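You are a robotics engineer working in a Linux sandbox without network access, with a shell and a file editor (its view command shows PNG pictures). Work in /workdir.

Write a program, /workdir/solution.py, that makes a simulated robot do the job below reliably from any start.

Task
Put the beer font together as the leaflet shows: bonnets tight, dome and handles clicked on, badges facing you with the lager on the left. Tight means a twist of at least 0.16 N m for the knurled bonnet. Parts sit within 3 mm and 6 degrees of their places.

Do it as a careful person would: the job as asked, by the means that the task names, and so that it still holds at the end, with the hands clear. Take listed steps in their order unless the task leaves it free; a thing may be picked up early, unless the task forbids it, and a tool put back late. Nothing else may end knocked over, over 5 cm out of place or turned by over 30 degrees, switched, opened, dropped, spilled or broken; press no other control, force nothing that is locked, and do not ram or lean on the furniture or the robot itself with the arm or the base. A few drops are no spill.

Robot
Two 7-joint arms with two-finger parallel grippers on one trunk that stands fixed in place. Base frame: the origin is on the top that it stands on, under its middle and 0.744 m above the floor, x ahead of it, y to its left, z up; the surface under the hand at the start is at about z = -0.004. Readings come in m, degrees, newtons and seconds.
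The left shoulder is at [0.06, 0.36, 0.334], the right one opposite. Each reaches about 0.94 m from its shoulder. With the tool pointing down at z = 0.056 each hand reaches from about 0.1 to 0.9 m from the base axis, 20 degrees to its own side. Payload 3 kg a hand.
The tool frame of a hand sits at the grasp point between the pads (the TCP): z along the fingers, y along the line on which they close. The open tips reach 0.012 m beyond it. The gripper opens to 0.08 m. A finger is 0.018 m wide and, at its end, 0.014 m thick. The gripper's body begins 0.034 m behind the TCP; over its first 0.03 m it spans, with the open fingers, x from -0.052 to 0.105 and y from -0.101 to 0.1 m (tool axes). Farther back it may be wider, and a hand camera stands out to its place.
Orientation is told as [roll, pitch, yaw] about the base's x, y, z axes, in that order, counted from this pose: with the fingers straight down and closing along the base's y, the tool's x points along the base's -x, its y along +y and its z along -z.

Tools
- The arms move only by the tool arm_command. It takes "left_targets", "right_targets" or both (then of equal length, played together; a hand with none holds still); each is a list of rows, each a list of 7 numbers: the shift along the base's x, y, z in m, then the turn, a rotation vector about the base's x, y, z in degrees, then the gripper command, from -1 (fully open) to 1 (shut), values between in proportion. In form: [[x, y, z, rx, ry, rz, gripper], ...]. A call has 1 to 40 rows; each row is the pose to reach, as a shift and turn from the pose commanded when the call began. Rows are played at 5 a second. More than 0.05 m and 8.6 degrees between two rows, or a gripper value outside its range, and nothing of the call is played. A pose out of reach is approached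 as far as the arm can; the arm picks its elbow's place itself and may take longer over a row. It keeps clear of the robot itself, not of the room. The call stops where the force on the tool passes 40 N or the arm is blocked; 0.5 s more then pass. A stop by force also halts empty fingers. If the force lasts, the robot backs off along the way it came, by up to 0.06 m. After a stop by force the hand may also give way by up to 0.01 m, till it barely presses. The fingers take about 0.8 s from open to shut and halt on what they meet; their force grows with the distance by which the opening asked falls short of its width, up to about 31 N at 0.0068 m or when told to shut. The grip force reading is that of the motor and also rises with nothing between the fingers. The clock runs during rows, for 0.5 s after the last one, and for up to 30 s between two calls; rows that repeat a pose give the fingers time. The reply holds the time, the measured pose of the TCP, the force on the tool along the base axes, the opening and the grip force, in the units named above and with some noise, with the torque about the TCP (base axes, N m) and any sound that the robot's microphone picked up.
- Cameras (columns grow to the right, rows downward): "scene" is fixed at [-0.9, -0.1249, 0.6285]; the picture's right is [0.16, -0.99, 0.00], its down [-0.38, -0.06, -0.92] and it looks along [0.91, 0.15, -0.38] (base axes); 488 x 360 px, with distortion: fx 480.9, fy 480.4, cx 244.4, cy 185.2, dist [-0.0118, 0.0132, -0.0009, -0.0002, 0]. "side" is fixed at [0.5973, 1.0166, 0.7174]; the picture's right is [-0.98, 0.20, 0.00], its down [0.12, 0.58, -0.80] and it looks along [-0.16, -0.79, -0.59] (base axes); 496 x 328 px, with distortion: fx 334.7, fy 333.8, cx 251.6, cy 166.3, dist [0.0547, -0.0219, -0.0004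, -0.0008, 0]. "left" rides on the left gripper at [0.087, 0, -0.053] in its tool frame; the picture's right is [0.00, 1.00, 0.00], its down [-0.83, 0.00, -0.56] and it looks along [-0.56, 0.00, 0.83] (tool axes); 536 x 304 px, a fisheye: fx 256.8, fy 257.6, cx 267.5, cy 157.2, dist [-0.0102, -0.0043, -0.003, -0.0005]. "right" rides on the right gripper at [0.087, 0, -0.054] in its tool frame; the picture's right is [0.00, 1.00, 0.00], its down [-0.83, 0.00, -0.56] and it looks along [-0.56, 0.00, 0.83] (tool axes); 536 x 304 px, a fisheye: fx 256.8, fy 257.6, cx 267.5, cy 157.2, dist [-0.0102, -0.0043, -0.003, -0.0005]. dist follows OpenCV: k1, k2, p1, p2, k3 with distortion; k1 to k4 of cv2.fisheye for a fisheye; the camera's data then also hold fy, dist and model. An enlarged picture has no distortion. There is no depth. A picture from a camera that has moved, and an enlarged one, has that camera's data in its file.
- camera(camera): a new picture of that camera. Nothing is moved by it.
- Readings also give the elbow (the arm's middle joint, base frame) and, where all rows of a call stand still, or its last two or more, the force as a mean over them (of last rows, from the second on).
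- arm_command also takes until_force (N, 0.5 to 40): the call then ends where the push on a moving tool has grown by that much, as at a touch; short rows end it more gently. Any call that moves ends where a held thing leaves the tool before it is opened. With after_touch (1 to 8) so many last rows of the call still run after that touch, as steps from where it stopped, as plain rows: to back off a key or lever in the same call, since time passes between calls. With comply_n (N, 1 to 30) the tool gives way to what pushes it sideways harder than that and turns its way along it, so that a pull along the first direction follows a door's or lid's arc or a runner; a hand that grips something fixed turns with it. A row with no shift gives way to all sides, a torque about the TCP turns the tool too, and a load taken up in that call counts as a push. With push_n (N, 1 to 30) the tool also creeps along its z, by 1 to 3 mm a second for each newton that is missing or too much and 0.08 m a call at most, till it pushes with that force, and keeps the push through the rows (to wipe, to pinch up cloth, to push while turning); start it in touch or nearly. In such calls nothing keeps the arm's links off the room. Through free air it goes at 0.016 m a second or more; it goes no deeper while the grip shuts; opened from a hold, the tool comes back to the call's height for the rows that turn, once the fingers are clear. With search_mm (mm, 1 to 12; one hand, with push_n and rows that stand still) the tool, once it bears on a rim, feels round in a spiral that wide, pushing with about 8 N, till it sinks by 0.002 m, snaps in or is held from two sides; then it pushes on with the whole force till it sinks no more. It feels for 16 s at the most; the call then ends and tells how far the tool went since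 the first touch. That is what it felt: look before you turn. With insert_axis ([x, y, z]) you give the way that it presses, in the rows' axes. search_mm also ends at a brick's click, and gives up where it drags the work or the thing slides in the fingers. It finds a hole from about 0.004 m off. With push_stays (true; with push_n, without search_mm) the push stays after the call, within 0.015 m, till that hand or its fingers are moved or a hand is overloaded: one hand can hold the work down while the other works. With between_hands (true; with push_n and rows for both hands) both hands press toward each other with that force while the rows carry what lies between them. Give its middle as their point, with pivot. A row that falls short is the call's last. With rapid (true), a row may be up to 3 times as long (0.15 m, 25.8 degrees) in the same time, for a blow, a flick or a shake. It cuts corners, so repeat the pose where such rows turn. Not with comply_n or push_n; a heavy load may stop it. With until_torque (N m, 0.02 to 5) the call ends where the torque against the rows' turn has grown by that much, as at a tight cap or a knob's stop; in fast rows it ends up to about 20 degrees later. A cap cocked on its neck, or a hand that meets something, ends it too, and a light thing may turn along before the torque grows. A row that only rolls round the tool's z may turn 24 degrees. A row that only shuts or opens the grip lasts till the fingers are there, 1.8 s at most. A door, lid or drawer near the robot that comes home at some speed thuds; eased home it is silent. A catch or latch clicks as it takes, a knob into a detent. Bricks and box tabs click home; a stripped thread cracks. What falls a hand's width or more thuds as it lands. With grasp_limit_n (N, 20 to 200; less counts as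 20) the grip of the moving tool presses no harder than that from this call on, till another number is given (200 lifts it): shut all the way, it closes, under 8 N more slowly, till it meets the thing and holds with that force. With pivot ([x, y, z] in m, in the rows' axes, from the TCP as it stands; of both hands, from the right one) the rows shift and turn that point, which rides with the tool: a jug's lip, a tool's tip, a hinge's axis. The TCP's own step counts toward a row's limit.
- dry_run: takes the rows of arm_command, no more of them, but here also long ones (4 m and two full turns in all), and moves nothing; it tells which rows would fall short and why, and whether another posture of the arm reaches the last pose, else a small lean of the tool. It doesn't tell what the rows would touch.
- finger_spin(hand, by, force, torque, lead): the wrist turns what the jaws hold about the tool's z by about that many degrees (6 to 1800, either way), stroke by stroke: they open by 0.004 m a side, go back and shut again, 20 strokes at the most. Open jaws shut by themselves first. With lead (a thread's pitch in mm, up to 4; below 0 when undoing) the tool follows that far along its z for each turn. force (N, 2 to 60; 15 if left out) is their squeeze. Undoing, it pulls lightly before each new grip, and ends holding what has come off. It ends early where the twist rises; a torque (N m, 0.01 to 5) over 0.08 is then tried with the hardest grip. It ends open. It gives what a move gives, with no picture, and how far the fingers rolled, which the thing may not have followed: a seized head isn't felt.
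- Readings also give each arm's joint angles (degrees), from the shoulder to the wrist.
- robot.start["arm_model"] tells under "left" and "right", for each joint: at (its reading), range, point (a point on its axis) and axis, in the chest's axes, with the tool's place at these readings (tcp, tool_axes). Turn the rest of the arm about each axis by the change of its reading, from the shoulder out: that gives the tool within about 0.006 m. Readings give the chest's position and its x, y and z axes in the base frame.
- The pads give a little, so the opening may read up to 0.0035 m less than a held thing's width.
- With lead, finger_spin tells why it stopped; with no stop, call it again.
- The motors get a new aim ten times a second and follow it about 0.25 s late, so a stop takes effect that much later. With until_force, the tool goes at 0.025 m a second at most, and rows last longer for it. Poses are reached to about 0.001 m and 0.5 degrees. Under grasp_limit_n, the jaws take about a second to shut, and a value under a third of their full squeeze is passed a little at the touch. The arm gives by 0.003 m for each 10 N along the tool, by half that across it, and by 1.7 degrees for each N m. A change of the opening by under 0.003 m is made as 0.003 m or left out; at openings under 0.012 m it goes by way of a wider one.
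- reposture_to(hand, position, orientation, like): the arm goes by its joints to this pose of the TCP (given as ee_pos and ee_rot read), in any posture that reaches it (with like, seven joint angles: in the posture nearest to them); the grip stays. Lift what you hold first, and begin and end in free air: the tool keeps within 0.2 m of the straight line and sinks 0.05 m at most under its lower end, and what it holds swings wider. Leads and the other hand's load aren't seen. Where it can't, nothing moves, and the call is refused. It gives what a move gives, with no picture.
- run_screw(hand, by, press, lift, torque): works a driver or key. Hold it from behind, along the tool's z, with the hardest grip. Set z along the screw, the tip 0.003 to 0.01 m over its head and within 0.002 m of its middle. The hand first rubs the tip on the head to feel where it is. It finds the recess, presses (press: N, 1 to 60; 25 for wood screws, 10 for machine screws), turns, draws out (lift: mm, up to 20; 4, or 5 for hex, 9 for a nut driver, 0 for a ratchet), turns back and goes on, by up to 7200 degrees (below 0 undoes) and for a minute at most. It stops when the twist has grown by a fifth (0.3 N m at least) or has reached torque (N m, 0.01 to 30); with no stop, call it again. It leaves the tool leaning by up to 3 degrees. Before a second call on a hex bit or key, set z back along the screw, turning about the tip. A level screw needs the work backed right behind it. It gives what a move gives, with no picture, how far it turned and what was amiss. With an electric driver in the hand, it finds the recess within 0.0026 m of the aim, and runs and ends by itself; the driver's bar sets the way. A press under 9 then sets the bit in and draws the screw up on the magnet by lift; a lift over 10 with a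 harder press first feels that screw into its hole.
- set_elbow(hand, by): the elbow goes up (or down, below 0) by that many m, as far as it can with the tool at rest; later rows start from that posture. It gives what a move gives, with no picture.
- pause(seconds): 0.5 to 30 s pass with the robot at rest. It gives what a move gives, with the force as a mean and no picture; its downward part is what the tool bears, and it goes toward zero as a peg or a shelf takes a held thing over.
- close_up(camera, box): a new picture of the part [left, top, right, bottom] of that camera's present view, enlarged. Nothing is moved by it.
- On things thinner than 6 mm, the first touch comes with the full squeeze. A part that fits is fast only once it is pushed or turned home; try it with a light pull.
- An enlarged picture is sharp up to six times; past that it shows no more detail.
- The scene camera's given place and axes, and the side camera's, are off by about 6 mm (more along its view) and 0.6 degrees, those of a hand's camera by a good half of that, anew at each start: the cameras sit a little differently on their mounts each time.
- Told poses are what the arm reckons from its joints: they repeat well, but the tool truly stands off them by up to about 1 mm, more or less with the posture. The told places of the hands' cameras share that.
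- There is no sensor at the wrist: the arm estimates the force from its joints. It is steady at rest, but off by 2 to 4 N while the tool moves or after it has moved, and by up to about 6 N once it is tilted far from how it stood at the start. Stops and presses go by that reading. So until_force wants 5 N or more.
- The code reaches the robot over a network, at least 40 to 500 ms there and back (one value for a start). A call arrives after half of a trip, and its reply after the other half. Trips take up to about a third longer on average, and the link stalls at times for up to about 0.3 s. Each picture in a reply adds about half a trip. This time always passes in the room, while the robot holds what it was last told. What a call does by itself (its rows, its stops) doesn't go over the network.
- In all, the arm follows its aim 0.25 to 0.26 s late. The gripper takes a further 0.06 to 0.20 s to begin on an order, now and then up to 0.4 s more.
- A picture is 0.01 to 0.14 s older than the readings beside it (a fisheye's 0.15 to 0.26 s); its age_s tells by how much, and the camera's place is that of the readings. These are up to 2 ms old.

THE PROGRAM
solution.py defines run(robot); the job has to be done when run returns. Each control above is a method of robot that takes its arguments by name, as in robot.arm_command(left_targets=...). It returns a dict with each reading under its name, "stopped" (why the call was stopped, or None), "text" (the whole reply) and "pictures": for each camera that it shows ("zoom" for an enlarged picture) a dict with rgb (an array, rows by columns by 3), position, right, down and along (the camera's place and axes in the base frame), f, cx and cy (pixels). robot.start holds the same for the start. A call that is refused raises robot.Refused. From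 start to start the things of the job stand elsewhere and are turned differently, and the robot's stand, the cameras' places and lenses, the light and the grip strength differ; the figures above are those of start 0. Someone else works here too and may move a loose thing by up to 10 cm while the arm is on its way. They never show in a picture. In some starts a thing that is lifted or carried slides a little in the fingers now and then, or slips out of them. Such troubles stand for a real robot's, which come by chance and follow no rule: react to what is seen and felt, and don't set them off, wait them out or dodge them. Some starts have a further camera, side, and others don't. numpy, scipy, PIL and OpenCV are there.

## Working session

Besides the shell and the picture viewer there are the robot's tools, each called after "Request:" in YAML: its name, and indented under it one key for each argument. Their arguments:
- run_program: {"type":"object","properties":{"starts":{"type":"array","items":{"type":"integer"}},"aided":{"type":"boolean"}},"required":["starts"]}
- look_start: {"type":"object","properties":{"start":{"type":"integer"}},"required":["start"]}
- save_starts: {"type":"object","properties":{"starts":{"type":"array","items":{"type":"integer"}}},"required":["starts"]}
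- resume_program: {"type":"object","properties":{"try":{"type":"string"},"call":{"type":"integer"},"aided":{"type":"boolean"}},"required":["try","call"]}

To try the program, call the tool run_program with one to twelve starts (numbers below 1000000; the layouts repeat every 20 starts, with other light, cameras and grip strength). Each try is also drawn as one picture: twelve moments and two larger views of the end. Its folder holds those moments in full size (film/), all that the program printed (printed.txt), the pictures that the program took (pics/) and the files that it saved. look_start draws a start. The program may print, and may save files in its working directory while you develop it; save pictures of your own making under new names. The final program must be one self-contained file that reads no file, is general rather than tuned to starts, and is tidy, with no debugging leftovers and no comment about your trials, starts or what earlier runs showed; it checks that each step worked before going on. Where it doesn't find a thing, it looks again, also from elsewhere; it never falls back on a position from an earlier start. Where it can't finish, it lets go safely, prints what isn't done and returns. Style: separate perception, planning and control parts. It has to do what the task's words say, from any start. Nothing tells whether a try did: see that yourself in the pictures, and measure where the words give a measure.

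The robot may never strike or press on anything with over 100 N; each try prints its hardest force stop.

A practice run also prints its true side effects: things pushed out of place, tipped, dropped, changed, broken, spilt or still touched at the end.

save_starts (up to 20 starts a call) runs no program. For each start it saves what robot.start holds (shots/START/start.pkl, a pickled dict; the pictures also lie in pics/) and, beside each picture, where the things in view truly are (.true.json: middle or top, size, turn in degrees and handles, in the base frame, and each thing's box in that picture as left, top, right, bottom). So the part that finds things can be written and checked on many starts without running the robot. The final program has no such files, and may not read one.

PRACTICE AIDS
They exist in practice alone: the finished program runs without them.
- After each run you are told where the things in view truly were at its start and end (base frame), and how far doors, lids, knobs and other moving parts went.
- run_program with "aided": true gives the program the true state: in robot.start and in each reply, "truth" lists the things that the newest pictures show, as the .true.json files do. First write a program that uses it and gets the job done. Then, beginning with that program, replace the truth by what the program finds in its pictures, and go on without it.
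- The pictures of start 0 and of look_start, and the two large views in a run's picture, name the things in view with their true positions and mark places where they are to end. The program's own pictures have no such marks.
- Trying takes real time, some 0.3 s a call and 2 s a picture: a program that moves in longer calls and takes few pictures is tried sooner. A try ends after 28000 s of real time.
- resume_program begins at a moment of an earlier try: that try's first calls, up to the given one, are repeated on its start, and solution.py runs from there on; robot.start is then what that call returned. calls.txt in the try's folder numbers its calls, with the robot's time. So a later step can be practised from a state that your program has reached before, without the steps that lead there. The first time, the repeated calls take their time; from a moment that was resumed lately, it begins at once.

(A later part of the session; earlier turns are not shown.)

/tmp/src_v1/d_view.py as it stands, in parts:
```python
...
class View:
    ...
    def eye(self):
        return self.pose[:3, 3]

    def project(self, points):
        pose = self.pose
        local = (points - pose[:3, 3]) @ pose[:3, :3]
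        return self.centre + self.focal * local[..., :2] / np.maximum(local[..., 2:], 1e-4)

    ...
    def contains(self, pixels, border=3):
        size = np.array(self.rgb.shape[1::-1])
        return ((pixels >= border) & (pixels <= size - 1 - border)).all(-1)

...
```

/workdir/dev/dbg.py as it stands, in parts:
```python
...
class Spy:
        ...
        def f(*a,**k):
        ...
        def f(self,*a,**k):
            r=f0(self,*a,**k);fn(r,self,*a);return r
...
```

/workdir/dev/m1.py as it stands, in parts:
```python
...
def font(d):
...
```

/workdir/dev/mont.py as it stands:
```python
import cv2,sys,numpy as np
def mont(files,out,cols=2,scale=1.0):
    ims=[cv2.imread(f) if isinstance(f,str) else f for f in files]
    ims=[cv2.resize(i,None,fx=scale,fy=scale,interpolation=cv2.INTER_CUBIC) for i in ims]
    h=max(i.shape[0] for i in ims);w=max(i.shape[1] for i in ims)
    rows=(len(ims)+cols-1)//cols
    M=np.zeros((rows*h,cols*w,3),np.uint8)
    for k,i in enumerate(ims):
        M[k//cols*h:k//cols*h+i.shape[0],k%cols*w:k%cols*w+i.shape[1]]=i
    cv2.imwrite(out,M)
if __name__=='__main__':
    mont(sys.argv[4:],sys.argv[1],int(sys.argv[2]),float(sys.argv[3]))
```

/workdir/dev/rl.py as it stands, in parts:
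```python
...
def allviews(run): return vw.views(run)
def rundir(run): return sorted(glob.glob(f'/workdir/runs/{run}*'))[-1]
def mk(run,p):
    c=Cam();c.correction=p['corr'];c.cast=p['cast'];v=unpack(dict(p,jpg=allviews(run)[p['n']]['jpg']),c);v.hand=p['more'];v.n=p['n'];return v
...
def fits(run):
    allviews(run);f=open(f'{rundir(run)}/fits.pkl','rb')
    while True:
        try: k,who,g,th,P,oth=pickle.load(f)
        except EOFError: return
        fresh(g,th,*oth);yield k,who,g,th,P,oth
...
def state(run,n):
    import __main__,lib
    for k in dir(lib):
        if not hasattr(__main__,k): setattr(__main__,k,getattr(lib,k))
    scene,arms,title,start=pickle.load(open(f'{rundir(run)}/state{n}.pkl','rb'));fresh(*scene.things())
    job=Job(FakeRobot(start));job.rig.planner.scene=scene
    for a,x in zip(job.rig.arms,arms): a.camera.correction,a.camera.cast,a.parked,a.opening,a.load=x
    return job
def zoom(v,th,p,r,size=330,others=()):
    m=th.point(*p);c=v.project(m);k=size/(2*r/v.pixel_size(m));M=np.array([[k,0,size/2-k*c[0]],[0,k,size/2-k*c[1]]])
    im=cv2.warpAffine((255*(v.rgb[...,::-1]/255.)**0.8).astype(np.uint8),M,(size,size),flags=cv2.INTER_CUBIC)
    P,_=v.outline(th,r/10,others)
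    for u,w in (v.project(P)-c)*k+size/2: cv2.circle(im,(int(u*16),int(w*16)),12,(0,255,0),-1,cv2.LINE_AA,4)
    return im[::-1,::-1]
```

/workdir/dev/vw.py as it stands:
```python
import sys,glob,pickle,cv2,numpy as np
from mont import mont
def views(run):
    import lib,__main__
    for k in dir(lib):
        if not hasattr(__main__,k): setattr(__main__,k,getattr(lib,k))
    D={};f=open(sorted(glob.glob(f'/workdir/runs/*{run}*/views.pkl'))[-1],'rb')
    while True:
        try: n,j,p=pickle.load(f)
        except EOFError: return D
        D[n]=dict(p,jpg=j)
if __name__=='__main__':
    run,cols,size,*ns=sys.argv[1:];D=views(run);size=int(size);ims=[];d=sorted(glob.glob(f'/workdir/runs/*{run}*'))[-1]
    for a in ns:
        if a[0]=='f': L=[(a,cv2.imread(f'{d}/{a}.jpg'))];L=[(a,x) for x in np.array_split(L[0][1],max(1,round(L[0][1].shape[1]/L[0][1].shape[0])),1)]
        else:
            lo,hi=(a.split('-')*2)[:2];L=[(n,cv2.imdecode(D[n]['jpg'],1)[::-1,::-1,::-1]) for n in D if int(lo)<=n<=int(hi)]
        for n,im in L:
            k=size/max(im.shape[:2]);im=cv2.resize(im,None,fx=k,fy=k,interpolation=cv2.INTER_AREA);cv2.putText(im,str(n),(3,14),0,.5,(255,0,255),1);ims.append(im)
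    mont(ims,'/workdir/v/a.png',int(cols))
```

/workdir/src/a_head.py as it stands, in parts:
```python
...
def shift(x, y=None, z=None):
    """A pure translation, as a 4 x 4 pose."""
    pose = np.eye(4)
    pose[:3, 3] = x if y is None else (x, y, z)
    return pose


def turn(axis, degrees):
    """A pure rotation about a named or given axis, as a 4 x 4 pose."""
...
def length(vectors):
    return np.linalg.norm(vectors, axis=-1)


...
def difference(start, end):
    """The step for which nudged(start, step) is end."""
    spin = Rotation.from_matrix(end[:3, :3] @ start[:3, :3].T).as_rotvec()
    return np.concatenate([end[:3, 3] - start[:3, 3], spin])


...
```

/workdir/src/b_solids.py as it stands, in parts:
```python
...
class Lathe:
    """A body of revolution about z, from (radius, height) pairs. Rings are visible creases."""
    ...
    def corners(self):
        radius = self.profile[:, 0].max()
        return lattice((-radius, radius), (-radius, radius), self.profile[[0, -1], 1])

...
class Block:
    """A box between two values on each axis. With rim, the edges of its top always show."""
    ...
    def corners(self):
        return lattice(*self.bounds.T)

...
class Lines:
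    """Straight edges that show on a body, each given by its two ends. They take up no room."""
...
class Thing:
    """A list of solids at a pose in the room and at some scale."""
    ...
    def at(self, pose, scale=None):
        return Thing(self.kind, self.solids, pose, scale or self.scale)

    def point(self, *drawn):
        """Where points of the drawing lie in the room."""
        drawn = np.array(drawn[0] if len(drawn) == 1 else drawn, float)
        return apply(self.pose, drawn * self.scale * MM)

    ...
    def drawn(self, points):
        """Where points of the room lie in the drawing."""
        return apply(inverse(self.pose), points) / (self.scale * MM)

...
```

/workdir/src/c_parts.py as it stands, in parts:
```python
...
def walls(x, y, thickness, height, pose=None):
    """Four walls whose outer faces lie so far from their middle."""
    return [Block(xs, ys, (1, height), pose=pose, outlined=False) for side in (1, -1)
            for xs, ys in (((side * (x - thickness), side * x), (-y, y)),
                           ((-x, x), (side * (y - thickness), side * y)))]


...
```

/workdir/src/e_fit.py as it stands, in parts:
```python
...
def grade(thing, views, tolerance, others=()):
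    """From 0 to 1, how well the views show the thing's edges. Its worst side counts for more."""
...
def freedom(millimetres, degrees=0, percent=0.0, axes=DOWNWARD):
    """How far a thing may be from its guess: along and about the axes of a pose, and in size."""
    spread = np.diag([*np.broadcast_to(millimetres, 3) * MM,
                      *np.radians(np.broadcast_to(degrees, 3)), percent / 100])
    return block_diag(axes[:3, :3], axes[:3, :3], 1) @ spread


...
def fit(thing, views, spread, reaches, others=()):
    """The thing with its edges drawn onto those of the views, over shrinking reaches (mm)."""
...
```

```bash
cd /workdir/dev; cat >> rl.py <<'E'
def truth(run,n=60):
    "truth at the last call up to n, merged"
    T=None
    for l in open(f'{rundir(run)}/truth.txt'):
        k,r=l.split(' ',1)
        if int(k)>n and T: break
        r=eval(r)
        if T is None or len(r)>=len(T)-3: T=r
    return T
def first_state(run): return min(int(f.split('state')[-1][:-4]) for f in glob.glob(f'{rundir(run)}/state*.pkl'))
E
cat > t17.py <<'E'
from rl import *
np.set_printoptions(suppress=True,precision=1)
for run in ('026_start13','026_start14','026_start15'):
    j=state(run,first_state(run));S=j.rig.scene;T=truth(run)
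    print(run,'scale',round(S.font.scale,3),T[0]['size'][0]/.180,'table',round(S.table*1e3,1),T[0]['foot_top_z'][0],[ (difference(np.eye(4),a.camera.correction)*np.repeat([1e3,57.3],3)) for a in j.rig.arms])
    for t in S.loose:
        m=t.point(t.drawn(t.corners()).min(0)/2+t.drawn(t.corners()).max(0)/2);x=min((x for x in T if t.kind in x['name']),key=lambda x:length(x['centre']-m))
        print('   ',t.kind,(x['centre']-m)*1e3,end='')
    print()
E
python t17.py; cat ../src/d_view.py
```

```text
026_start13 scale 0.985 0.9888888888888889 table -9.8 -0.01 [array([-2.5,  3.9, -3.1,  0.1,  0.2,  0. ]), array([ 1.3, -4.7, -4.7, -0.1, -0.1, -0.1])]
    grid [0.3 0.5 1.6]    tray [-1.6  0.2  1.2]    dome [-0.6  0.5  1.3]    lager badge [-0.2  0.7 -0.2]    cider badge [ 0.2  0.7 -0.2]    seal [-0.3 -0.3  1.6]    seal [-0.5  0.3  1.7]    bonnet [-0.4 -0.5  0.2]    bonnet [-1.1  0.6  0.6]    piston [-0.2 -0.   0.3]    piston [-0.9  0.2 -1.4]    handle [-0.5  0.5  0.6]    handle [-1.2  0.8  0. ]
026_start14 scale 0.958 0.961111111111111 table -1.6 -0.002 [array([ 2.6, -1.3,  5.9, -0.3,  0.4, -0.3]), array([ 1. ,  0.7, -1.2, -0.1, -0.1, -0.3])]
    grid [0.4 0.2 0.4]    tray [ 1.2 -1.3  2. ]    dome [0.5 0.3 0.9]    lager badge [-0.2  0.   1.2]    cider badge [ 0.2 -0.4  1.4]    seal [0.5 0.6 0.3]    seal [0.6 0.4 1. ]    bonnet [-0.4 -0.2  1.4]    bonnet [-0.1 -0.4  1.4]    piston [ 0.5  0.1 -1.2]    piston [0.7 0.3 0.1]    handle [0.4 0.7 0.9]    handle [ 0.3  0.4 -0.5]
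026_start15 scale 0.938 0.938888888888889 table -7.3 -0.007 [array([-0.1, -0.9,  3.9, -0.1, -0. ,  0.1]), array([ 4.2,  0.6, -3.3,  0.5,  0.1,  0. ])]
    grid [-0.2 -0.4  0.8]    tray [-1.1 -0.   1.5]    dome [ 0.  -0.6  0.8]    lager badge [-0.8 -0.6  0.8]    cider badge [-0.6 -1.1  1.5]    bonnet [-0.7 -1.   0.7]    bonnet [-0.  -0.4  1.2]    piston [-0.4 -0.7 -0.5]    piston [ 0.1 -0.8 -0.4]    handle [-0.2 -0.2  0.9]    handle [-0.2 -0.4  0.8]

# ======================================================================================
# Perception
# ======================================================================================

def sample(image, pixels):
    """The image's values at the pixels, which may be an array of any shape."""
    flat = np.ascontiguousarray(pixels, np.float32).reshape(-1, 2)
    padded = np.resize(flat, (len(flat) // 1024 + 1, 1024, 2))
    values = cv2.remap(image, padded, None, cv2.INTER_LINEAR, borderMode=cv2.BORDER_REPLICATE)
    values = values.reshape(-1, *image.shape[2:])[:len(flat)]
    return values.reshape(*pixels.shape[:-1], *image.shape[2:])


class View:
    """An enlarged picture, which is free of distortion, with the pose of its camera."""

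    def __init__(self, picture, camera, tool, opening):
        self.rgb = picture["rgb"]
        self.focal = picture["f"]
        self.centre = np.array([picture["cx"], picture["cy"]])
        self.told = shift(picture["position"])
        axes = np.column_stack([picture["right"], picture["down"], picture["along"]])
        self.told[:3, :3] = Rotation.from_matrix(axes).as_matrix()
        self.camera, self.tool, self.opening = camera, tool, opening
        self.hand = [Thing("hand", finger_shape(opening) + HAND_BODY[:1], tool)]
        self.levels, self.fields = [], {}
        self.smooth = cv2.blur(self.rgb, (3, 3))
        self.light = np.clip(np.percentile(self.smooth[::4, ::4, 0], 70), 110, 190)
        self.clear = np.ones(self.rgb.shape[:2], np.float32)

    @property
    def pose(self):
        return self.told @ self.camera.correction

    @property
    def eye(self):
        return self.pose[:3, 3]

    def project(self, points):
        pose = self.pose
        local = (points - pose[:3, 3]) @ pose[:3, :3]
        return self.centre + self.focal * local[..., :2] / np.maximum(local[..., 2:], 1e-4)

    def rays(self, pixels):
        flat = (np.asarray(pixels, float) - self.centre) / self.focal
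        return np.concatenate([flat, np.ones_like(flat[..., :1])], -1) @ self.pose[:3, :3].T

    def at_height(self, pixels, height):
        rays = self.rays(pixels)
        return self.eye + rays * ((height - self.eye[2]) / np.minimum(rays[..., 2:], -1e-3))

    def contains(self, pixels, border=3):
        size = np.array(self.rgb.shape[1::-1])
        return ((pixels >= border) & (pixels <= size - 1 - border)).all(-1)

    def shows(self, middle, radius):
        return self.contains(self.project(middle), -radius / self.pixel_size(middle))

    def cover(self, things):
        """Leaves out the parts of the picture that these things fill."""
        for thing in things:
            for solid in thing.solids:
                points = thing.point(apply(solid.pose, solid.surface(25)))
                points = points[apply(inverse(self.pose), points)[:, 2] > 0.02]
                if len(points):
                    hull = cv2.convexHull(self.project(points).astype(np.int32))
                    cv2.fillConvexPoly(self.clear, hull, 0)
        self.fields.clear()

    def seen(self, pixels):
        return sample(self.clear, pixels) * self.contains(pixels)

    def pixel_size(self, point):
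        return max(apply(inverse(self.pose), point)[2], 0.03) / self.focal

    def normals(self, points, along):
        """The unit normals, in the picture, of edges through the points."""
        step = unit(self.project(points + along * 1e-4) - self.project(points))
        return np.stack([-step[:, 1], step[:, 0]], 1)

    def level(self, index):
        """The picture halved so many times, its dark tones stretched and its colours deepened."""
        if not self.levels:
            tones = 26 * np.sqrt(self.rgb.astype(np.float32) + 20)
            hues = cv2.GaussianBlur(tones - tones.mean(2, keepdims=True), (0, 0), 1.0)
            self.levels.append(cv2.GaussianBlur(tones, (0, 0), 0.7) + 2 * hues)
        while len(self.levels) <= index:
            self.levels.append(cv2.pyrDown(self.levels[-1]))
        return self.levels[index]

    def tinted(self, points, colour):
        """For each point: whether it has a colour in that range, and whether it is seen at all."""
        pixels = self.project(points)
        seen = self.seen(pixels) > 0.9
        red, green, blue = ((5.0 + sample(self.smooth, pixels[seen])) / self.camera.cast).T
        found = np.stack([np.log(red / green), np.log(green / blue),
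                          np.maximum(red, green) / self.light], 1)
        result = np.array([seen, seen], float)
        low, high = np.transpose(colour)
        result[0, seen] = ((found > low) & (found < high)).all(1)
        return result

    def field(self, index):
        """For each pixel of a level: the doubled direction of its edge, and whether it counts."""
        if index not in self.fields:
            dx = cv2.Scharr(self.level(index), cv2.CV_32F, 1, 0, scale=1 / 32)
            dy = cv2.Scharr(self.level(index), cv2.CV_32F, 0, 1, scale=1 / 32)
            xx, yy, xy = (dx * dx).sum(2), (dy * dy).sum(2), (dx * dy).sum(2)
            energy = xx + yy
            floor = (2 * np.median(energy) + 0.5 * cv2.GaussianBlur(energy, (0, 0), 3)
                     + (self.level(index).mean(2) / 85) ** 3)
            gain = 0.8 / (energy + floor) + 0.5 / (energy + floor + 1500)
            edges = np.dstack([(xx - yy) * gain, 2 * xy * gain])
            edges -= 0.7 * cv2.GaussianBlur(edges, (0, 0), 8)  # wood grain runs one way all over
            counts = np.pad(self.clear[::2 ** index, ::2 ** index][1:-1, 1:-1], 1)[..., None]
            self.fields[index] = np.dstack([edges * counts, counts])
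        return self.fields[index]

    def agreement(self, points, along, offsets, tolerance):
        """For each offset: how much of the edges the picture bears out, and how much it shows."""
        index = int(np.clip(math.log2(tolerance / self.pixel_size(points.mean(0))) + 0.5, 0, 5))
        nx, ny = self.normals(points, along).T
        weight = length(np.cross(along, unit(points - self.eye)))
        wanted = (np.stack([nx * nx - ny * ny, 2 * nx * ny, 1 + 0 * nx]) * weight).T
        local = (apply(inverse(self.pose), points).T.astype(np.float32)[:, None]
                 + (offsets @ self.pose[:3, :3]).T.astype(np.float32)[:, :, None])
        focal, cx, cy = np.float32([self.focal, *self.centre]) / 2 ** index
        gain = focal / np.maximum(local[2], 1e-3)
        found = cv2.remap(self.field(index), local[0] * gain + cx, local[1] * gain + cy,
                          cv2.INTER_LINEAR)
        sums = np.einsum("opc,pc->co", found, wanted.astype(np.float32))
        return np.array([sums[0] + sums[1], sums[2]])

    def snap(self, points, along, reach):
        """Finds the picture's edge near each point: its pixel, its normal and a weight."""
        reach = max(reach / self.pixel_size(points.mean(0)), 2.0)
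        index = int(np.clip(math.log2(reach / 5), 0, 4))
        stride = 2 ** index
        steps = span(reach / stride + 2, 1.0)
        pixels, normals = self.project(points), self.normals(points, along)
        across = pixels[:, None] / stride + steps[:, None] * normals[:, None]
        sideways = span(2, 1.0)[:, None, None, None] * (normals[:, None, ::-1] * [1, -1])
        colours = sample(self.level(index), across + sideways).mean(0)
        slope = length(colours[:, 2:] - colours[:, :-2]) / 2
        before, here, after = slope[:, :-2], slope[:, 1:-1], slope[:, 2:]
        nearness = np.exp(-(steps[2:-2] * stride / reach) ** 2)
        merit = np.where((here >= before) & (here > after), here / (here + 15) * nearness, 0)
        pick = np.arange(len(points)), merit.argmax(1)
        before, here, after = before[pick], here[pick], after[pick]
        fine = np.clip(0.5 * (after - before) / np.maximum(2 * here - before - after, 1e-6), -1, 1)
        found = pixels + ((steps[2:-2][pick[1]] + fine) * stride)[:, None] * normals
        weight = (merit[pick] > 0) * here ** 2 / (here ** 2 + 36) * self.seen(found)
        return found, normals, weight

    def edge_planes(self, points, along, reach):
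        """The planes through the eye and the edges found near the points, with weights."""
        found, normals, weight = self.snap(points, along, reach)
        planes = np.cross(self.rays(found), self.rays(found + normals[:, ::-1] * [1, -1]))
        return unit(planes), weight

    def outline(self, thing, spacing, others=()):
        points, along = thing.outline(self.eye, spacing, [*others, *self.hand])
        inside = self.contains(self.project(points))
        return points[inside], along[inside]
```

```bash
cd /workdir/dev; cat > t18.py <<'E'
from rl import *
from mont import mont
np.set_printoptions(suppress=True,precision=1)
run='026_start14';T=truth(run);ims=[]
for k,who,g,th,P,oth in fits(run):
    if k>2: break
    V=[mk(run,p) for p in P]
    if k==1: g0=g
    st=fit(g0,V,freedom((2,2,1.5),(0.5,0.5,1)),(2,1.2,.7,.4),oth)
    print(k,(st.origin-g0.origin)*1e3,st.origin*1e3,[round(grade(x,V,tol,oth),2) for x in (g0,st,th) for tol in (.0004,.0006,.0012)])
    for v in V[2:]:
        for p in ((45,90,20),(-45,90,20),(45,-90,20),(-45,-90,20)):
            if v.contains(v.project(st.point(*p))): ims.append(zoom(v,st,p,.018,380))
mont(ims[:8],'/workdir/v/a.png',4)
E
python t18.py
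```

```text
1 [-1.2 -1.2 -1.2] [245.6 365.1  -4.1] [np.float64(0.04), np.float64(0.21), np.float64(0.45), np.float64(0.44), np.float64(0.45), np.float64(0.44), np.float64(0.32), np.float64(0.33), np.float64(0.37)]
2 [ 0.1 -0.1  0. ] [247.  366.2  -2.9] [np.float64(0.29), np.float64(0.29), np.float64(0.53), np.float64(0.34), np.float64(0.34), np.float64(0.52), np.float64(0.43), np.float64(0.44), np.float64(0.45)]
```

View /workdir/v/a.png

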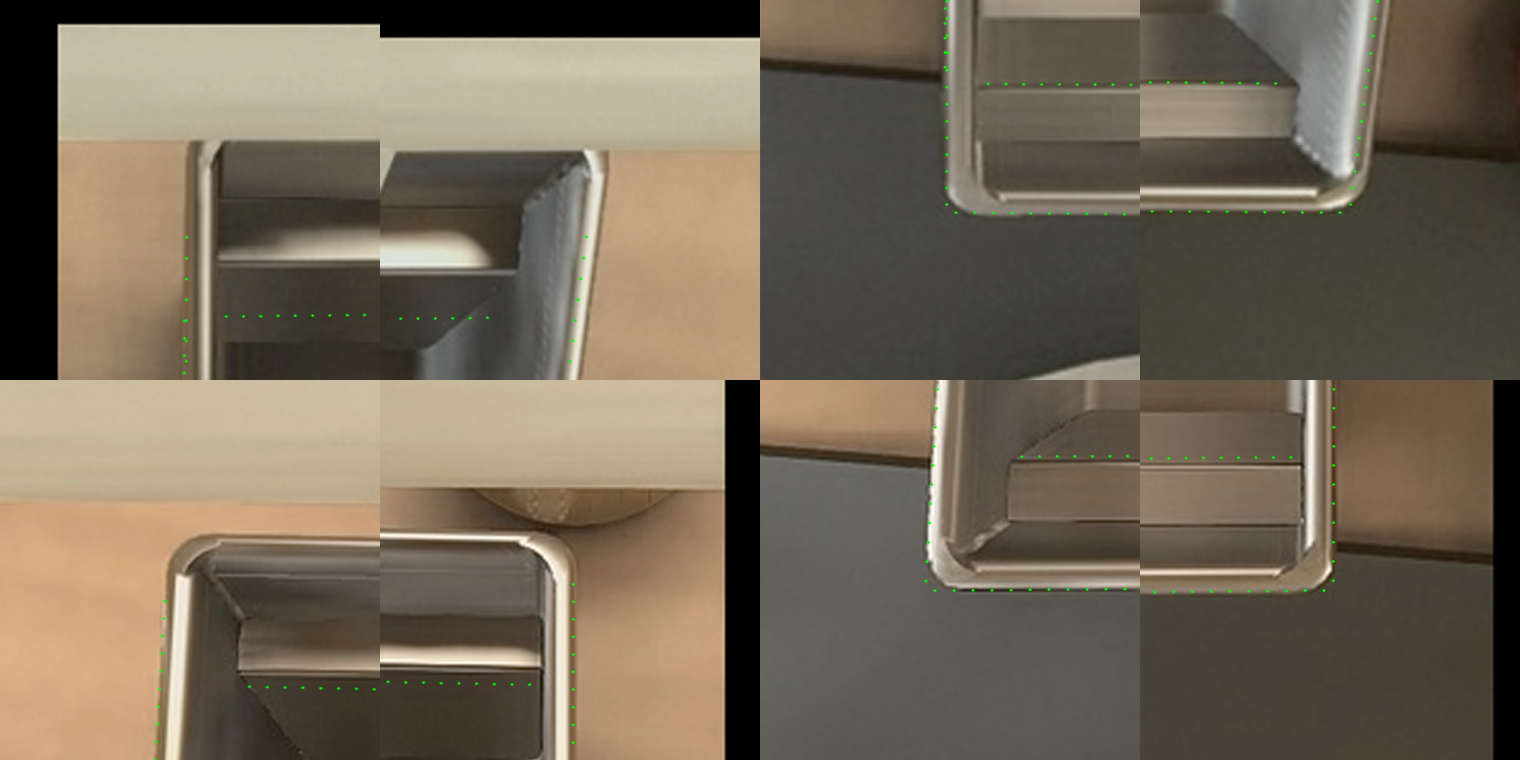

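```bash
cd /workdir; cat src/b_solids.py; ls -d runs/*/ | tr '\n' ' '; for r in runs/0*; do [ -f $r/fits.pkl ] && [ -f $r/truth.txt ] && echo -n "$r:$(grep -c '^FIT' $r/log.txt) "; done; nproc
```

```text
# ======================================================================================
# Shapes
# ======================================================================================

def line_points(a, b, spacing):
    """Points along a straight edge, with the edge's direction at each."""
    count = int(round(length(b - a) / spacing))
    points = a + ((np.arange(count) + 0.5) / max(count, 1))[:, None] * (b - a)
    return points, np.tile(unit(b - a), (count, 1))


class Lathe:
    """A body of revolution about z, from (radius, height) pairs. Rings are visible creases."""

    def __init__(self, profile, rings=(), pose=None, outlined=True):
        self.profile = np.array(profile, float)
        self.rings = rings
        self.pose = np.eye(4) if pose is None else pose
        self.into = np.linalg.inv(self.pose)
        self.outlined = outlined
        self.cones = [(*a, *b) for a, b in zip(self.profile, self.profile[1:]) if b[1] > a[1]]

    @staticmethod
    def circle(radius, height, spacing):
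        angles = np.linspace(0, 2 * math.pi, max(12, int(2 * math.pi * radius / spacing)), False)
        outward = np.stack([np.cos(angles), np.sin(angles), 0 * angles], 1)
        return outward * radius + height * UP, np.cross(UP, outward), outward

    def edges(self, eye, spacing):
        """Yields the points and directions of the edges that may show from the eye."""
        for radius, height in self.rings:
            yield self.circle(radius, height, spacing)[:2]
        if not self.outlined:
            return
        closed = np.vstack([[0, self.profile[0, 1]], self.profile, [0, self.profile[-1, 1]]])
        for before, corner, after in zip(closed, closed[1:], closed[2:]):
            if corner[0] > 0 and tuple(corner) not in self.rings:
                points, along, outward = self.circle(*corner, spacing)
                faces = [((outward * side[1] - UP * side[0]) * (eye - points)).sum(1) > 0
                         for side in (corner - before, after - corner)]
                yield points[faces[0] != faces[1]], along[faces[0] != faces[1]]
        for r0, z0, r1, z1 in self.cones:
            cosine = (r0 + (r1 - r0) * (eye[2] - z0) / (z1 - z0)) / max(length(eye[:2]), 1e-6)
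            for sign in (-1, 1) if abs(cosine) < 1 else ():
                angle = math.atan2(eye[1], eye[0]) + sign * math.acos(cosine)
                outward = np.array([math.cos(angle), math.sin(angle), 0])
                yield line_points(outward * r0 + UP * z0, outward * r1 + UP * z1, spacing)

    def hides(self, points, eye, skin):
        """Which points have this body, grown by skin, between them and the eye."""
        hidden = np.zeros(len(points), bool)
        ray = eye - points
        rise = np.where(np.abs(ray[:, 2]) < 1e-9, 1e-9, ray[:, 2])
        for r0, z0, r1, z1 in self.cones:
            ends = (np.array([[z0 - skin], [z1 + skin]]) - points[:, 2]) / rise
            first, last = np.maximum(ends.min(0), 0), np.minimum(ends.max(0), 1)
            slope = (r1 - r0) / (z1 - z0)
            radius, growth = r0 + skin + slope * (points[:, 2] - z0), slope * rise
            a = (ray[:, :2] ** 2).sum(1) - growth ** 2
            b = (ray[:, :2] * points[:, :2]).sum(1) - radius * growth
            c = (points[:, :2] ** 2).sum(1) - radius ** 2
            for t in (first, last, np.clip(-b / np.maximum(a, 1e-9), first, last)):
                hidden |= (first < last) & (a * t * t + 2 * b * t + c < 0)
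        return hidden

    def distance(self, points):
        radius, height = length(points[:, :2]), points[:, 2]
        nearest = np.full(len(points), np.inf)
        for r0, z0, r1, z1 in self.cones:
            level = np.clip(height, z0, z1)
            aside = np.maximum(radius - r0 - (r1 - r0) * (level - z0) / (z1 - z0), 0)
            nearest = np.minimum(nearest, np.hypot(aside, height - level))
        return nearest

    def corners(self):
        radius = self.profile[:, 0].max()
        return lattice((-radius, radius), (-radius, radius), self.profile[[0, -1], 1])

    def surface(self, spacing):
        levels = [np.linspace((r0, z0), (r1, z1), int((z1 - z0) / spacing) + 2)
                  for r0, z0, r1, z1 in self.cones]
        return np.vstack([self.circle(*level, spacing)[0]
                          for level in np.unique(np.vstack(levels), axis=0)])


class Block:
    """A box between two values on each axis. With rim, the edges of its top always show."""

    def __init__(self, xs, ys, zs, rim=False, pose=None, outlined=True):
        self.bounds = np.sort(np.array([xs, ys, zs], float), 1).T
        self.rim = rim
        self.pose = np.eye(4) if pose is None else pose
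        self.into = inverse(self.pose)
        self.outlined = outlined

    def edges(self, eye, spacing):
        facing = np.array([eye < self.bounds[0], eye > self.bounds[1]])
        for (along, u, v), i, j in itertools.product(((0, 1, 2), (1, 0, 2), (2, 0, 1)),
                                                     (0, 1), (0, 1)):
            on_rim = self.rim and along != 2 and j == 1
            if on_rim or (self.outlined and facing[i, u] != facing[j, v]):
                ends = self.bounds.copy()
                ends[:, u], ends[:, v] = self.bounds[i, u], self.bounds[j, v]
                yield line_points(ends[0], ends[1], spacing)

    def hides(self, points, eye, skin):
        ray = eye - points
        grown = self.bounds + np.array([[-skin], [skin]])
        ends = (grown[:, None] - points) / np.where(np.abs(ray) < 1e-9, 1e-9, ray)
        return np.maximum(ends.min(0).max(1), 0) < np.minimum(ends.max(0).min(1), 1)

    def distance(self, points):
        return length(points - np.clip(points, *self.bounds))

    def corners(self):
        return lattice(*self.bounds.T)

    def surface(self, spacing):
        points = lattice(*(np.linspace(a, b, int((b - a) / spacing) + 2) for a, b in self.bounds.T))
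        return points[(points[:, None] == self.bounds).any((1, 2))]


class Lines:
    """Straight edges that show on a body, each given by its two ends. They take up no room."""

    def __init__(self, ends):
        self.ends = np.array(ends, float)
        self.pose = self.into = np.eye(4)

    def edges(self, eye, spacing):
        return [line_points(a, b, spacing) for a, b in self.ends]

    def hides(self, points, eye, skin):
        return np.zeros(len(points), bool)

    def distance(self, points):
        return np.full(len(points), np.inf)

    def corners(self):
        return self.ends.reshape(-1, 3)

    def surface(self, spacing):
        return self.corners()


def placed(solid, pose):
    """A copy of a solid, moved by a pose."""
    result = copy.copy(solid)
    result.pose, result.into = pose @ solid.pose, solid.into @ inverse(pose)
    return result


class Thing:
    """A list of solids at a pose in the room and at some scale."""

    def __init__(self, kind, solids, pose, scale=1.0):
        self.kind, self.solids, self.pose, self.scale = kind, solids, pose, scale

    @property
    def origin(self):
        return self.pose[:3, 3]

    @property
    def axis(self):
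        return self.pose[:3, 2]

    def at(self, pose, scale=None):
        return Thing(self.kind, self.solids, pose, scale or self.scale)

    def point(self, *drawn):
        """Where points of the drawing lie in the room."""
        drawn = np.array(drawn[0] if len(drawn) == 1 else drawn, float)
        return apply(self.pose, drawn * self.scale * MM)

    def frame(self, x, y, z):
        return self.pose @ shift(np.array([x, y, z]) * self.scale * MM)

    def drawn(self, points):
        """Where points of the room lie in the drawing."""
        return apply(inverse(self.pose), points) / (self.scale * MM)

    def corners(self):
        return self.point(np.vstack([apply(s.pose, s.corners()) for s in self.solids]))

    def surface(self, spacing):
        return self.point(np.vstack([apply(s.pose, s.surface(spacing / MM)) for s in self.solids]))

    def ball(self):
        """The middle and radius of a ball that holds the thing."""
        corners = self.corners()
        middle = (corners.min(0) + corners.max(0)) / 2
        return middle, length(corners - middle).max()

    def distance(self, points):
        drawn = self.drawn(points)
        return np.min([s.distance(apply(s.into, drawn)) for s in self.solids],
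                      0) * self.scale * MM

    def hides(self, points, eye, skin=-0.1):
        drawn, eye = self.drawn(points), self.drawn(eye)
        return np.any([s.hides(apply(s.into, drawn), apply(s.into, eye), skin)
                       for s in self.solids], 0)

    def outline(self, eye, spacing, others=()):
        """The points and directions of the edges that show from the eye."""
        points, along = [np.zeros((0, 3))], [np.zeros((0, 3))]
        for solid in self.solids:
            for edge in solid.edges(apply(solid.into, self.drawn(eye)), spacing / MM):
                points.append(self.point(apply(solid.pose, edge[0])))
                along.append(edge[1] @ (self.pose @ solid.pose)[:3, :3].T)
        points, along = np.vstack(points), np.vstack(along)
        hidden = self.hides(points, eye)
        for other in others:
            hidden |= other.hides(points, eye, skin=0.5)
        return points[~hidden], along[~hidden]

runs/002_start8/ runs/004_start8/ runs/005_start8/ runs/006_start8/ runs/007_start0/ runs/008_start1/ runs/008_start10/ runs/008_start2/ runs/008_start3/ runs/008_start4/ runs/008_start5/ runs/008_start6/ runs/008_start7/ runs/008_start8/ runs/008_start9/ runs/009_start8/ runs/010_start8/ runs/011_start9/ runs/012_start9/ runs/013_start9/ runs/014_start9/ runs/015_start9/ runs/016_start9/ runs/017_start2/ runs/018_start11/ runs/018_start12/ runs/019_start11/ runs/020_start12/ runs/021_start12/ runs/022_start11/ runs/023_start12/ runs/024_start12/ runs/025_start12/ runs/026_start13/ runs/026_start14/ runs/026_start15/ runs/013_start9:32 runs/014_start9:0 runs/015_start9:8 runs/016_start9:8 runs/017_start2:46 runs/018_start11:29 runs/018_start12:38 runs/020_start12:23 runs/023_start12:7 runs/024_start12:33 runs/025_start12:37 runs/026_start13:21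 runs/026_start14:34 runs/026_start15:29 2
```

```bash
cd /workdir/dev; cat >> rl.py <<'E'
@functools.lru_cache(None)
def truths(run):
    return [(int(l.split(' ',1)[0]),l.split(' ',1)[1]) for l in open(f'{rundir(run)}/truth.txt')]
def true_at(run,n,kind,near):
    for k,r in sorted(truths(run),key=lambda x:(abs(x[0]-n)))[:6]:
        c=[x for x in eval(r) if kind in x['name']]
        if c: return min(c,key=lambda x:length(x['centre']-near))
def centre(t): return t.point(t.drawn(t.corners()).min(0)/2+t.drawn(t.corners()).max(0)/2)
RUNS=sorted(f.split('/')[-2] for f in glob.glob('/workdir/runs/*/fits.pkl') if glob.glob(f.replace('fits.pkl','truth.txt')) and glob.glob(f.replace('fits.pkl','views.pkl')))
def cases(kind=None,who=None,runs=None):
    for run in runs or RUNS:
        try:
            for k,w,g,th,P,oth in fits(run):
                if (kind is None or g.kind in kind) and (who is None or w in who):
                    yield run,k,w,g,th,[mk(run,p) for p in P],oth,true_at(run,P[-1]['n'],g.kind,centre(th))
        except (KeyError,AttributeError,TypeError) as e: print('skip',run,repr(e))
        allviews.cache_clear()
def at_truth(t,x):
    "upright thing moved to its true place"
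    p=turn('z',x['yaw']+90*(t.kind in('tray','grid')));t=t.at(p);return t.at(shift(x['centre']-centre(t))@p)
E
cat > t19.py <<'E'
from rl import *
from mont import mont
np.set_printoptions(suppress=True,precision=1)
def shape(bx=43.7,by=88.7,bz=22.5,r=1.5,li=81.1,lo=87.5,lz=16):
    beads=[Lathe([(r,-h),(r,h)],pose=shift(s*x,s*y,bz)@turn(ax,90)) for s in (1,-1) for x,y,h,ax in ((bx,0,by,'x'),(0,by,bx,'y'))]
    corners=np.array([(44.5,89.5),(-44.5,89.5),(-44.5,-89.5),(44.5,-89.5)])
    feet=[[(*a,0),(*b,0)] for a,b in zip(corners,np.roll(corners,1,0))]
    return [Block((-44.5,44.5),(-89.5,89.5),(0,2),outlined=False),*walls(44.5,89.5,1.6,21),*beads,Lines(feet+[[(-42,s*y,lz),(42,s*y,lz)] for s in (1,-1) for y in (li,lo)])]
if __name__=='__main__':
  ims=[]
  for run,k,who,g,th,V,oth,x in cases(['tray']):
    t=(at_truth(Thing('tray',shape(),g.pose,g.scale),x) if x['tilt']==0 and who!='check_load' else Thing('tray',shape(),th.pose,g.scale))
    st=fit(t,V,freedom(1,(0.3,0.3,0.6)),(1,.7,.4,.4),oth)
    print(run,k,who,len(V),(x['centre']-centre(st))*1e3,x['tilt'],[round(float(grade(y,V,tol,oth)),2) for y in (st,th) for tol in (.0004,.0012)])
    v=V[-1]
    for p in ((45,90,20),(-45,-90,20)):
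        if v.contains(v.project(st.point(*p))) and who!='check_load': ims.append(zoom(v,st,p,.014,300))
  mont(ims[:20],'/workdir/v/a.png',5)
E
python t19.py
```

```text
017_start2 1 inspect 2 [0.3 0.4 0.1] 0 [0.04, 0.05, 0.2, 0.33]
017_start2 2 inspect 2 [-0.1 -0.2 -0.4] 0 [0.26, 0.3, 0.33, 0.42]
017_start2 3 check_load 1 [2.5 0.6 0.7] 1 [0.3, 0.25, 0.17, 0.25]
017_start2 5 check_load 1 [-1.  -2.6  0.5] 0 [0.29, 0.29, 0.18, 0.28]
017_start2 6 install 2 [-0.6 -1.3 -0.5] 2 [0.23, 0.25, 0.33, 0.28]
018_start11 1 inspect 2 [0.3 0.3 0.3] 0 [0.31, 0.37, 0.26, 0.36]
018_start11 2 check_load 1 [0.3 0.1 1.4] 0 [0.3, 0.32, 0.2, 0.24]
018_start11 4 check_load 1 [-0.3 -2.1  0.2] 0 [0.35, 0.38, 0.3, 0.42]
018_start11 5 seen_on_seat 2 [-0.1 -0.4  0.6] 0 [0.35, 0.4, 0.35, 0.4]
018_start12 1 inspect 2 [ 0.3  0.8 -0.4] 0 [0.29, 0.38, 0.28, 0.33]
018_start12 2 check_load 1 [1.5 1.2 6.3] 21 [0.09, 0.18, 0.1, 0.27]
018_start12 3 check_load 1 [ 2.5 -0.8  7.8] 21 [0.2, 0.23, 0.19, 0.35]
018_start12 4 check_load 1 [ 4.1 -5.  23.7] 1 [0.18, 0.22, 0.29, 0.32]
018_start12 5 inspect 2 [ 0.1 -0.4 -0.1] 0 [0.3, 0.35, 0.32, 0.41]
018_start12 6 check_load 1 [ 0.4 -0.9  1.2] 1 [0.3, 0.31, 0.11, 0.26]
018_start12 8 check_load 1 [0.9 1.3 1.1] 0 [0.27, 0.24, 0.22, 0.35]
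018_start12 9 seen_on_seat 2 [0.6 0.3 0.3] 0 [0.37, 0.38, 0.41, 0.47]
020_start12 1 inspect 4 [-0.1 -0.5 -0.2] 0 [0.17, 0.2, 0.34, 0.36]
020_start12 2 inspect 4 [-0.2 -0.5  0.7] 0 [0.31, 0.38, 0.37, 0.42]
020_start12 3 inspect 4 [-0.4 -0.  -0.9] 0 [0.24, 0.27, 0.35, 0.41]
020_start12 4 check_load 2 [ 0.1  0.4 -0. ] 0 [0.12, 0.17, 0.4, 0.43]
020_start12 5 check_load 2 [-0.5 -0.   1.4] 18 [0.19, 0.22, 0.37, 0.43]
020_start12 6 check_load 2 [-0.  -2.3  5.5] 19 [0.1, 0.19, 0.13, 0.19]
020_start12 7 inspect 4 [-0.3  0.2 -0.5] 0 [0.3, 0.32, 0.39, 0.42]
020_start12 8 inspect 4 [ 0.4 -0.7 -0.1] 0 [0.27, 0.32, 0.47, 0.48]
020_start12 9 inspect 4 [-0.3 -0.4 -0.1] 0 [0.25, 0.37, 0.4, 0.43]
020_start12 10 inspect 4 [1.1 0.3 0.3] 0 [0.23, 0.29, 0.36, 0.38]
020_start12 11 inspect 4 [-0.1  0.3 -0. ] 0 [0.35, 0.37, 0.42, 0.45]
020_start12 12 inspect 4 [-0.  -0.2  0.3] 0 [0.27, 0.38, 0.47, 0.49]
020_start12 13 inspect 4 [ 0.3 -0.5  0.6] 0 [0.28, 0.32, 0.3, 0.38]
020_start12 14 check_load 2 [ 0.5 -0.6  1.2] 1 [0.29, 0.28, 0.38, 0.36]
020_start12 15 check_load 2 [ 0.8 -0.6  1.1] 1 [0.22, 0.27, 0.26, 0.36]
020_start12 16 inspect 4 [-0.   0.3 -0.2] 0 [0.12, 0.26, 0.39, 0.42]
020_start12 17 check_load 2 [ 1.8  0.2 -0. ] 0 [0.3, 0.36, 0.4, 0.48]
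020_start12 19 check_load 2 [-0.6 -0.3  0.5] 0 [0.21, 0.29, 0.35, 0.42]
020_start12 20 seen_on_seat 4 [ 0.2  0.3 -0.2] 0 [0.26, 0.4, 0.47, 0.51]
023_start12 1 inspect 4 [-0.1 -0.5 -0.1] 0 [0.16, 0.21, 0.33, 0.37]
023_start12 2 check_load 2 [3.8 1.8 0. ] 0 [0.1, 0.12, 0.18, 0.23]
023_start12 3 inspect 4 [-0.5  0.3 -0.7] 0 [0.1, 0.3, 0.29, 0.27]
023_start12 4 inspect 4 [-0.3  0.3 -0.5] 0 [0.1, 0.32, 0.23, 0.34]
024_start12 1 inspect 4 [ 0.  -0.3  0.2] 0 [0.18, 0.22, 0.33, 0.37]
024_start12 2 check_load 2 [3.7 1.6 1.2] 0 [0.18, 0.15, 0.4, 0.38]
024_start12 4 check_load 2 [-2.8  2.1 -1.7] 1 [0.33, 0.32, 0.43, 0.47]
024_start12 5 seen_on_seat 4 [-0.5  0.4 -0.4] 0 [0.17, 0.19, 0.43, 0.32]
026_start13 1 inspect 4 [ 0.3 -0.5 -0.2] 0 [0.35, 0.47, 0.42, 0.53]
026_start13 2 check_load 2 [0.5 0.6 1.1] 0 [0.29, 0.48, 0.51, 0.57]
026_start13 3 check_load 2 [-0.6 -1.1  2. ] 0 [0.28, 0.36, 0.44, 0.51]
026_start13 4 inspect 4 [ 0.3  0.6 -0.2] 0 [0.31, 0.41, 0.44, 0.5]
026_start13 5 check_load 2 [ 0.1  0.2 -0.6] 0 [0.3, 0.35, 0.38, 0.42]
026_start13 7 check_load 2 [ 0.5  1.1 -0.6] 1 [0.34, 0.37, 0.49, 0.55]
026_start13 8 seen_on_seat 4 [ 0.4 -0.7  0.2] 0 [0.2, 0.21, 0.49, 0.58]
026_start14 1 inspect 4 [-0.2  0.2  0.3] 0 [0.25, 0.34, 0.32, 0.37]
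026_start14 2 inspect 4 [-0.4 -0.1  0. ] 0 [0.24, 0.38, 0.43, 0.45]
026_start14 9 inspect 4 [ 0.  -0.3 -0. ] 0 [0.2, 0.33, 0.31, 0.34]
026_start14 10 inspect 4 [-0.5  0.6  0.4] 0 [0.15, 0.3, 0.37, 0.42]
026_start14 11 inspect 4 [-0.4 -0.4  0. ] 0 [0.27, 0.46, 0.37, 0.38]
026_start14 12 check_load 2 [ 0.6 -0.7  2. ] 0 [0.21, 0.32, 0.54, 0.56]
026_start14 13 check_load 2 [ 1.  -0.8  2. ] 0 [0.26, 0.32, 0.44, 0.42]
026_start14 14 inspect 4 [-0.2  0.1  0.3] 0 [0.16, 0.41, 0.43, 0.48]
026_start14 15 check_load 2 [-0.8 -0.1 -0.3] 1 [0.29, 0.38, 0.47, 0.46]
026_start14 16 check_load 2 [-0.8 -0.1 -0.2] 1 [0.28, 0.38, 0.47, 0.46]
026_start14 17 check_load 2 [-1.4 -0.4 -0.3] 1 [0.15, 0.33, 0.3, 0.42]
026_start14 18 inspect 4 [ 0.7 -0.1 -0.3] 0 [0.28, 0.41, 0.41, 0.41]
026_start14 19 check_load 2 [ 0.9  0.2 -0.1] 1 [0.3, 0.31, 0.49, 0.43]
026_start14 20 check_load 2 [ 0.8  0.3 -0.1] 1 [0.3, 0.3, 0.49, 0.42]
026_start14 21 check_load 2 [ 1.3 -0.1  0.6] 1 [0.31, 0.3, 0.46, 0.4]
026_start14 22 inspect 4 [ 0.2 -0.5 -0.1] 0 [0.31, 0.41, 0.43, 0.47]
026_start14 23 check_load 2 [-1.3  0.  -1.1] 2 [0.21, 0.38, 0.47, 0.54]
026_start14 25 check_load 2 [-0.1  0.4 -0.7] 2 [0.31, 0.29, 0.5, 0.48]
026_start14 26 seen_on_seat 4 [ 0.4 -0.1 -0.3] 0 [0.28, 0.42, 0.48, 0.54]
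026_start15 1 inspect 4 [ 0.1 -0.4  0.2] 0 [0.3, 0.44, 0.43, 0.5]
026_start15 2 check_load 2 [ 0.  -0.3  1. ] 2 [0.26, 0.38, 0.45, 0.51]
026_start15 4 check_load 2 [-0.1  0.6  0.5] 1 [0.31, 0.35, 0.46, 0.49]
026_start15 5 seen_on_seat 4 [-0.5 -0.2  0.4] 0 [0.28, 0.37, 0.45, 0.5]
```

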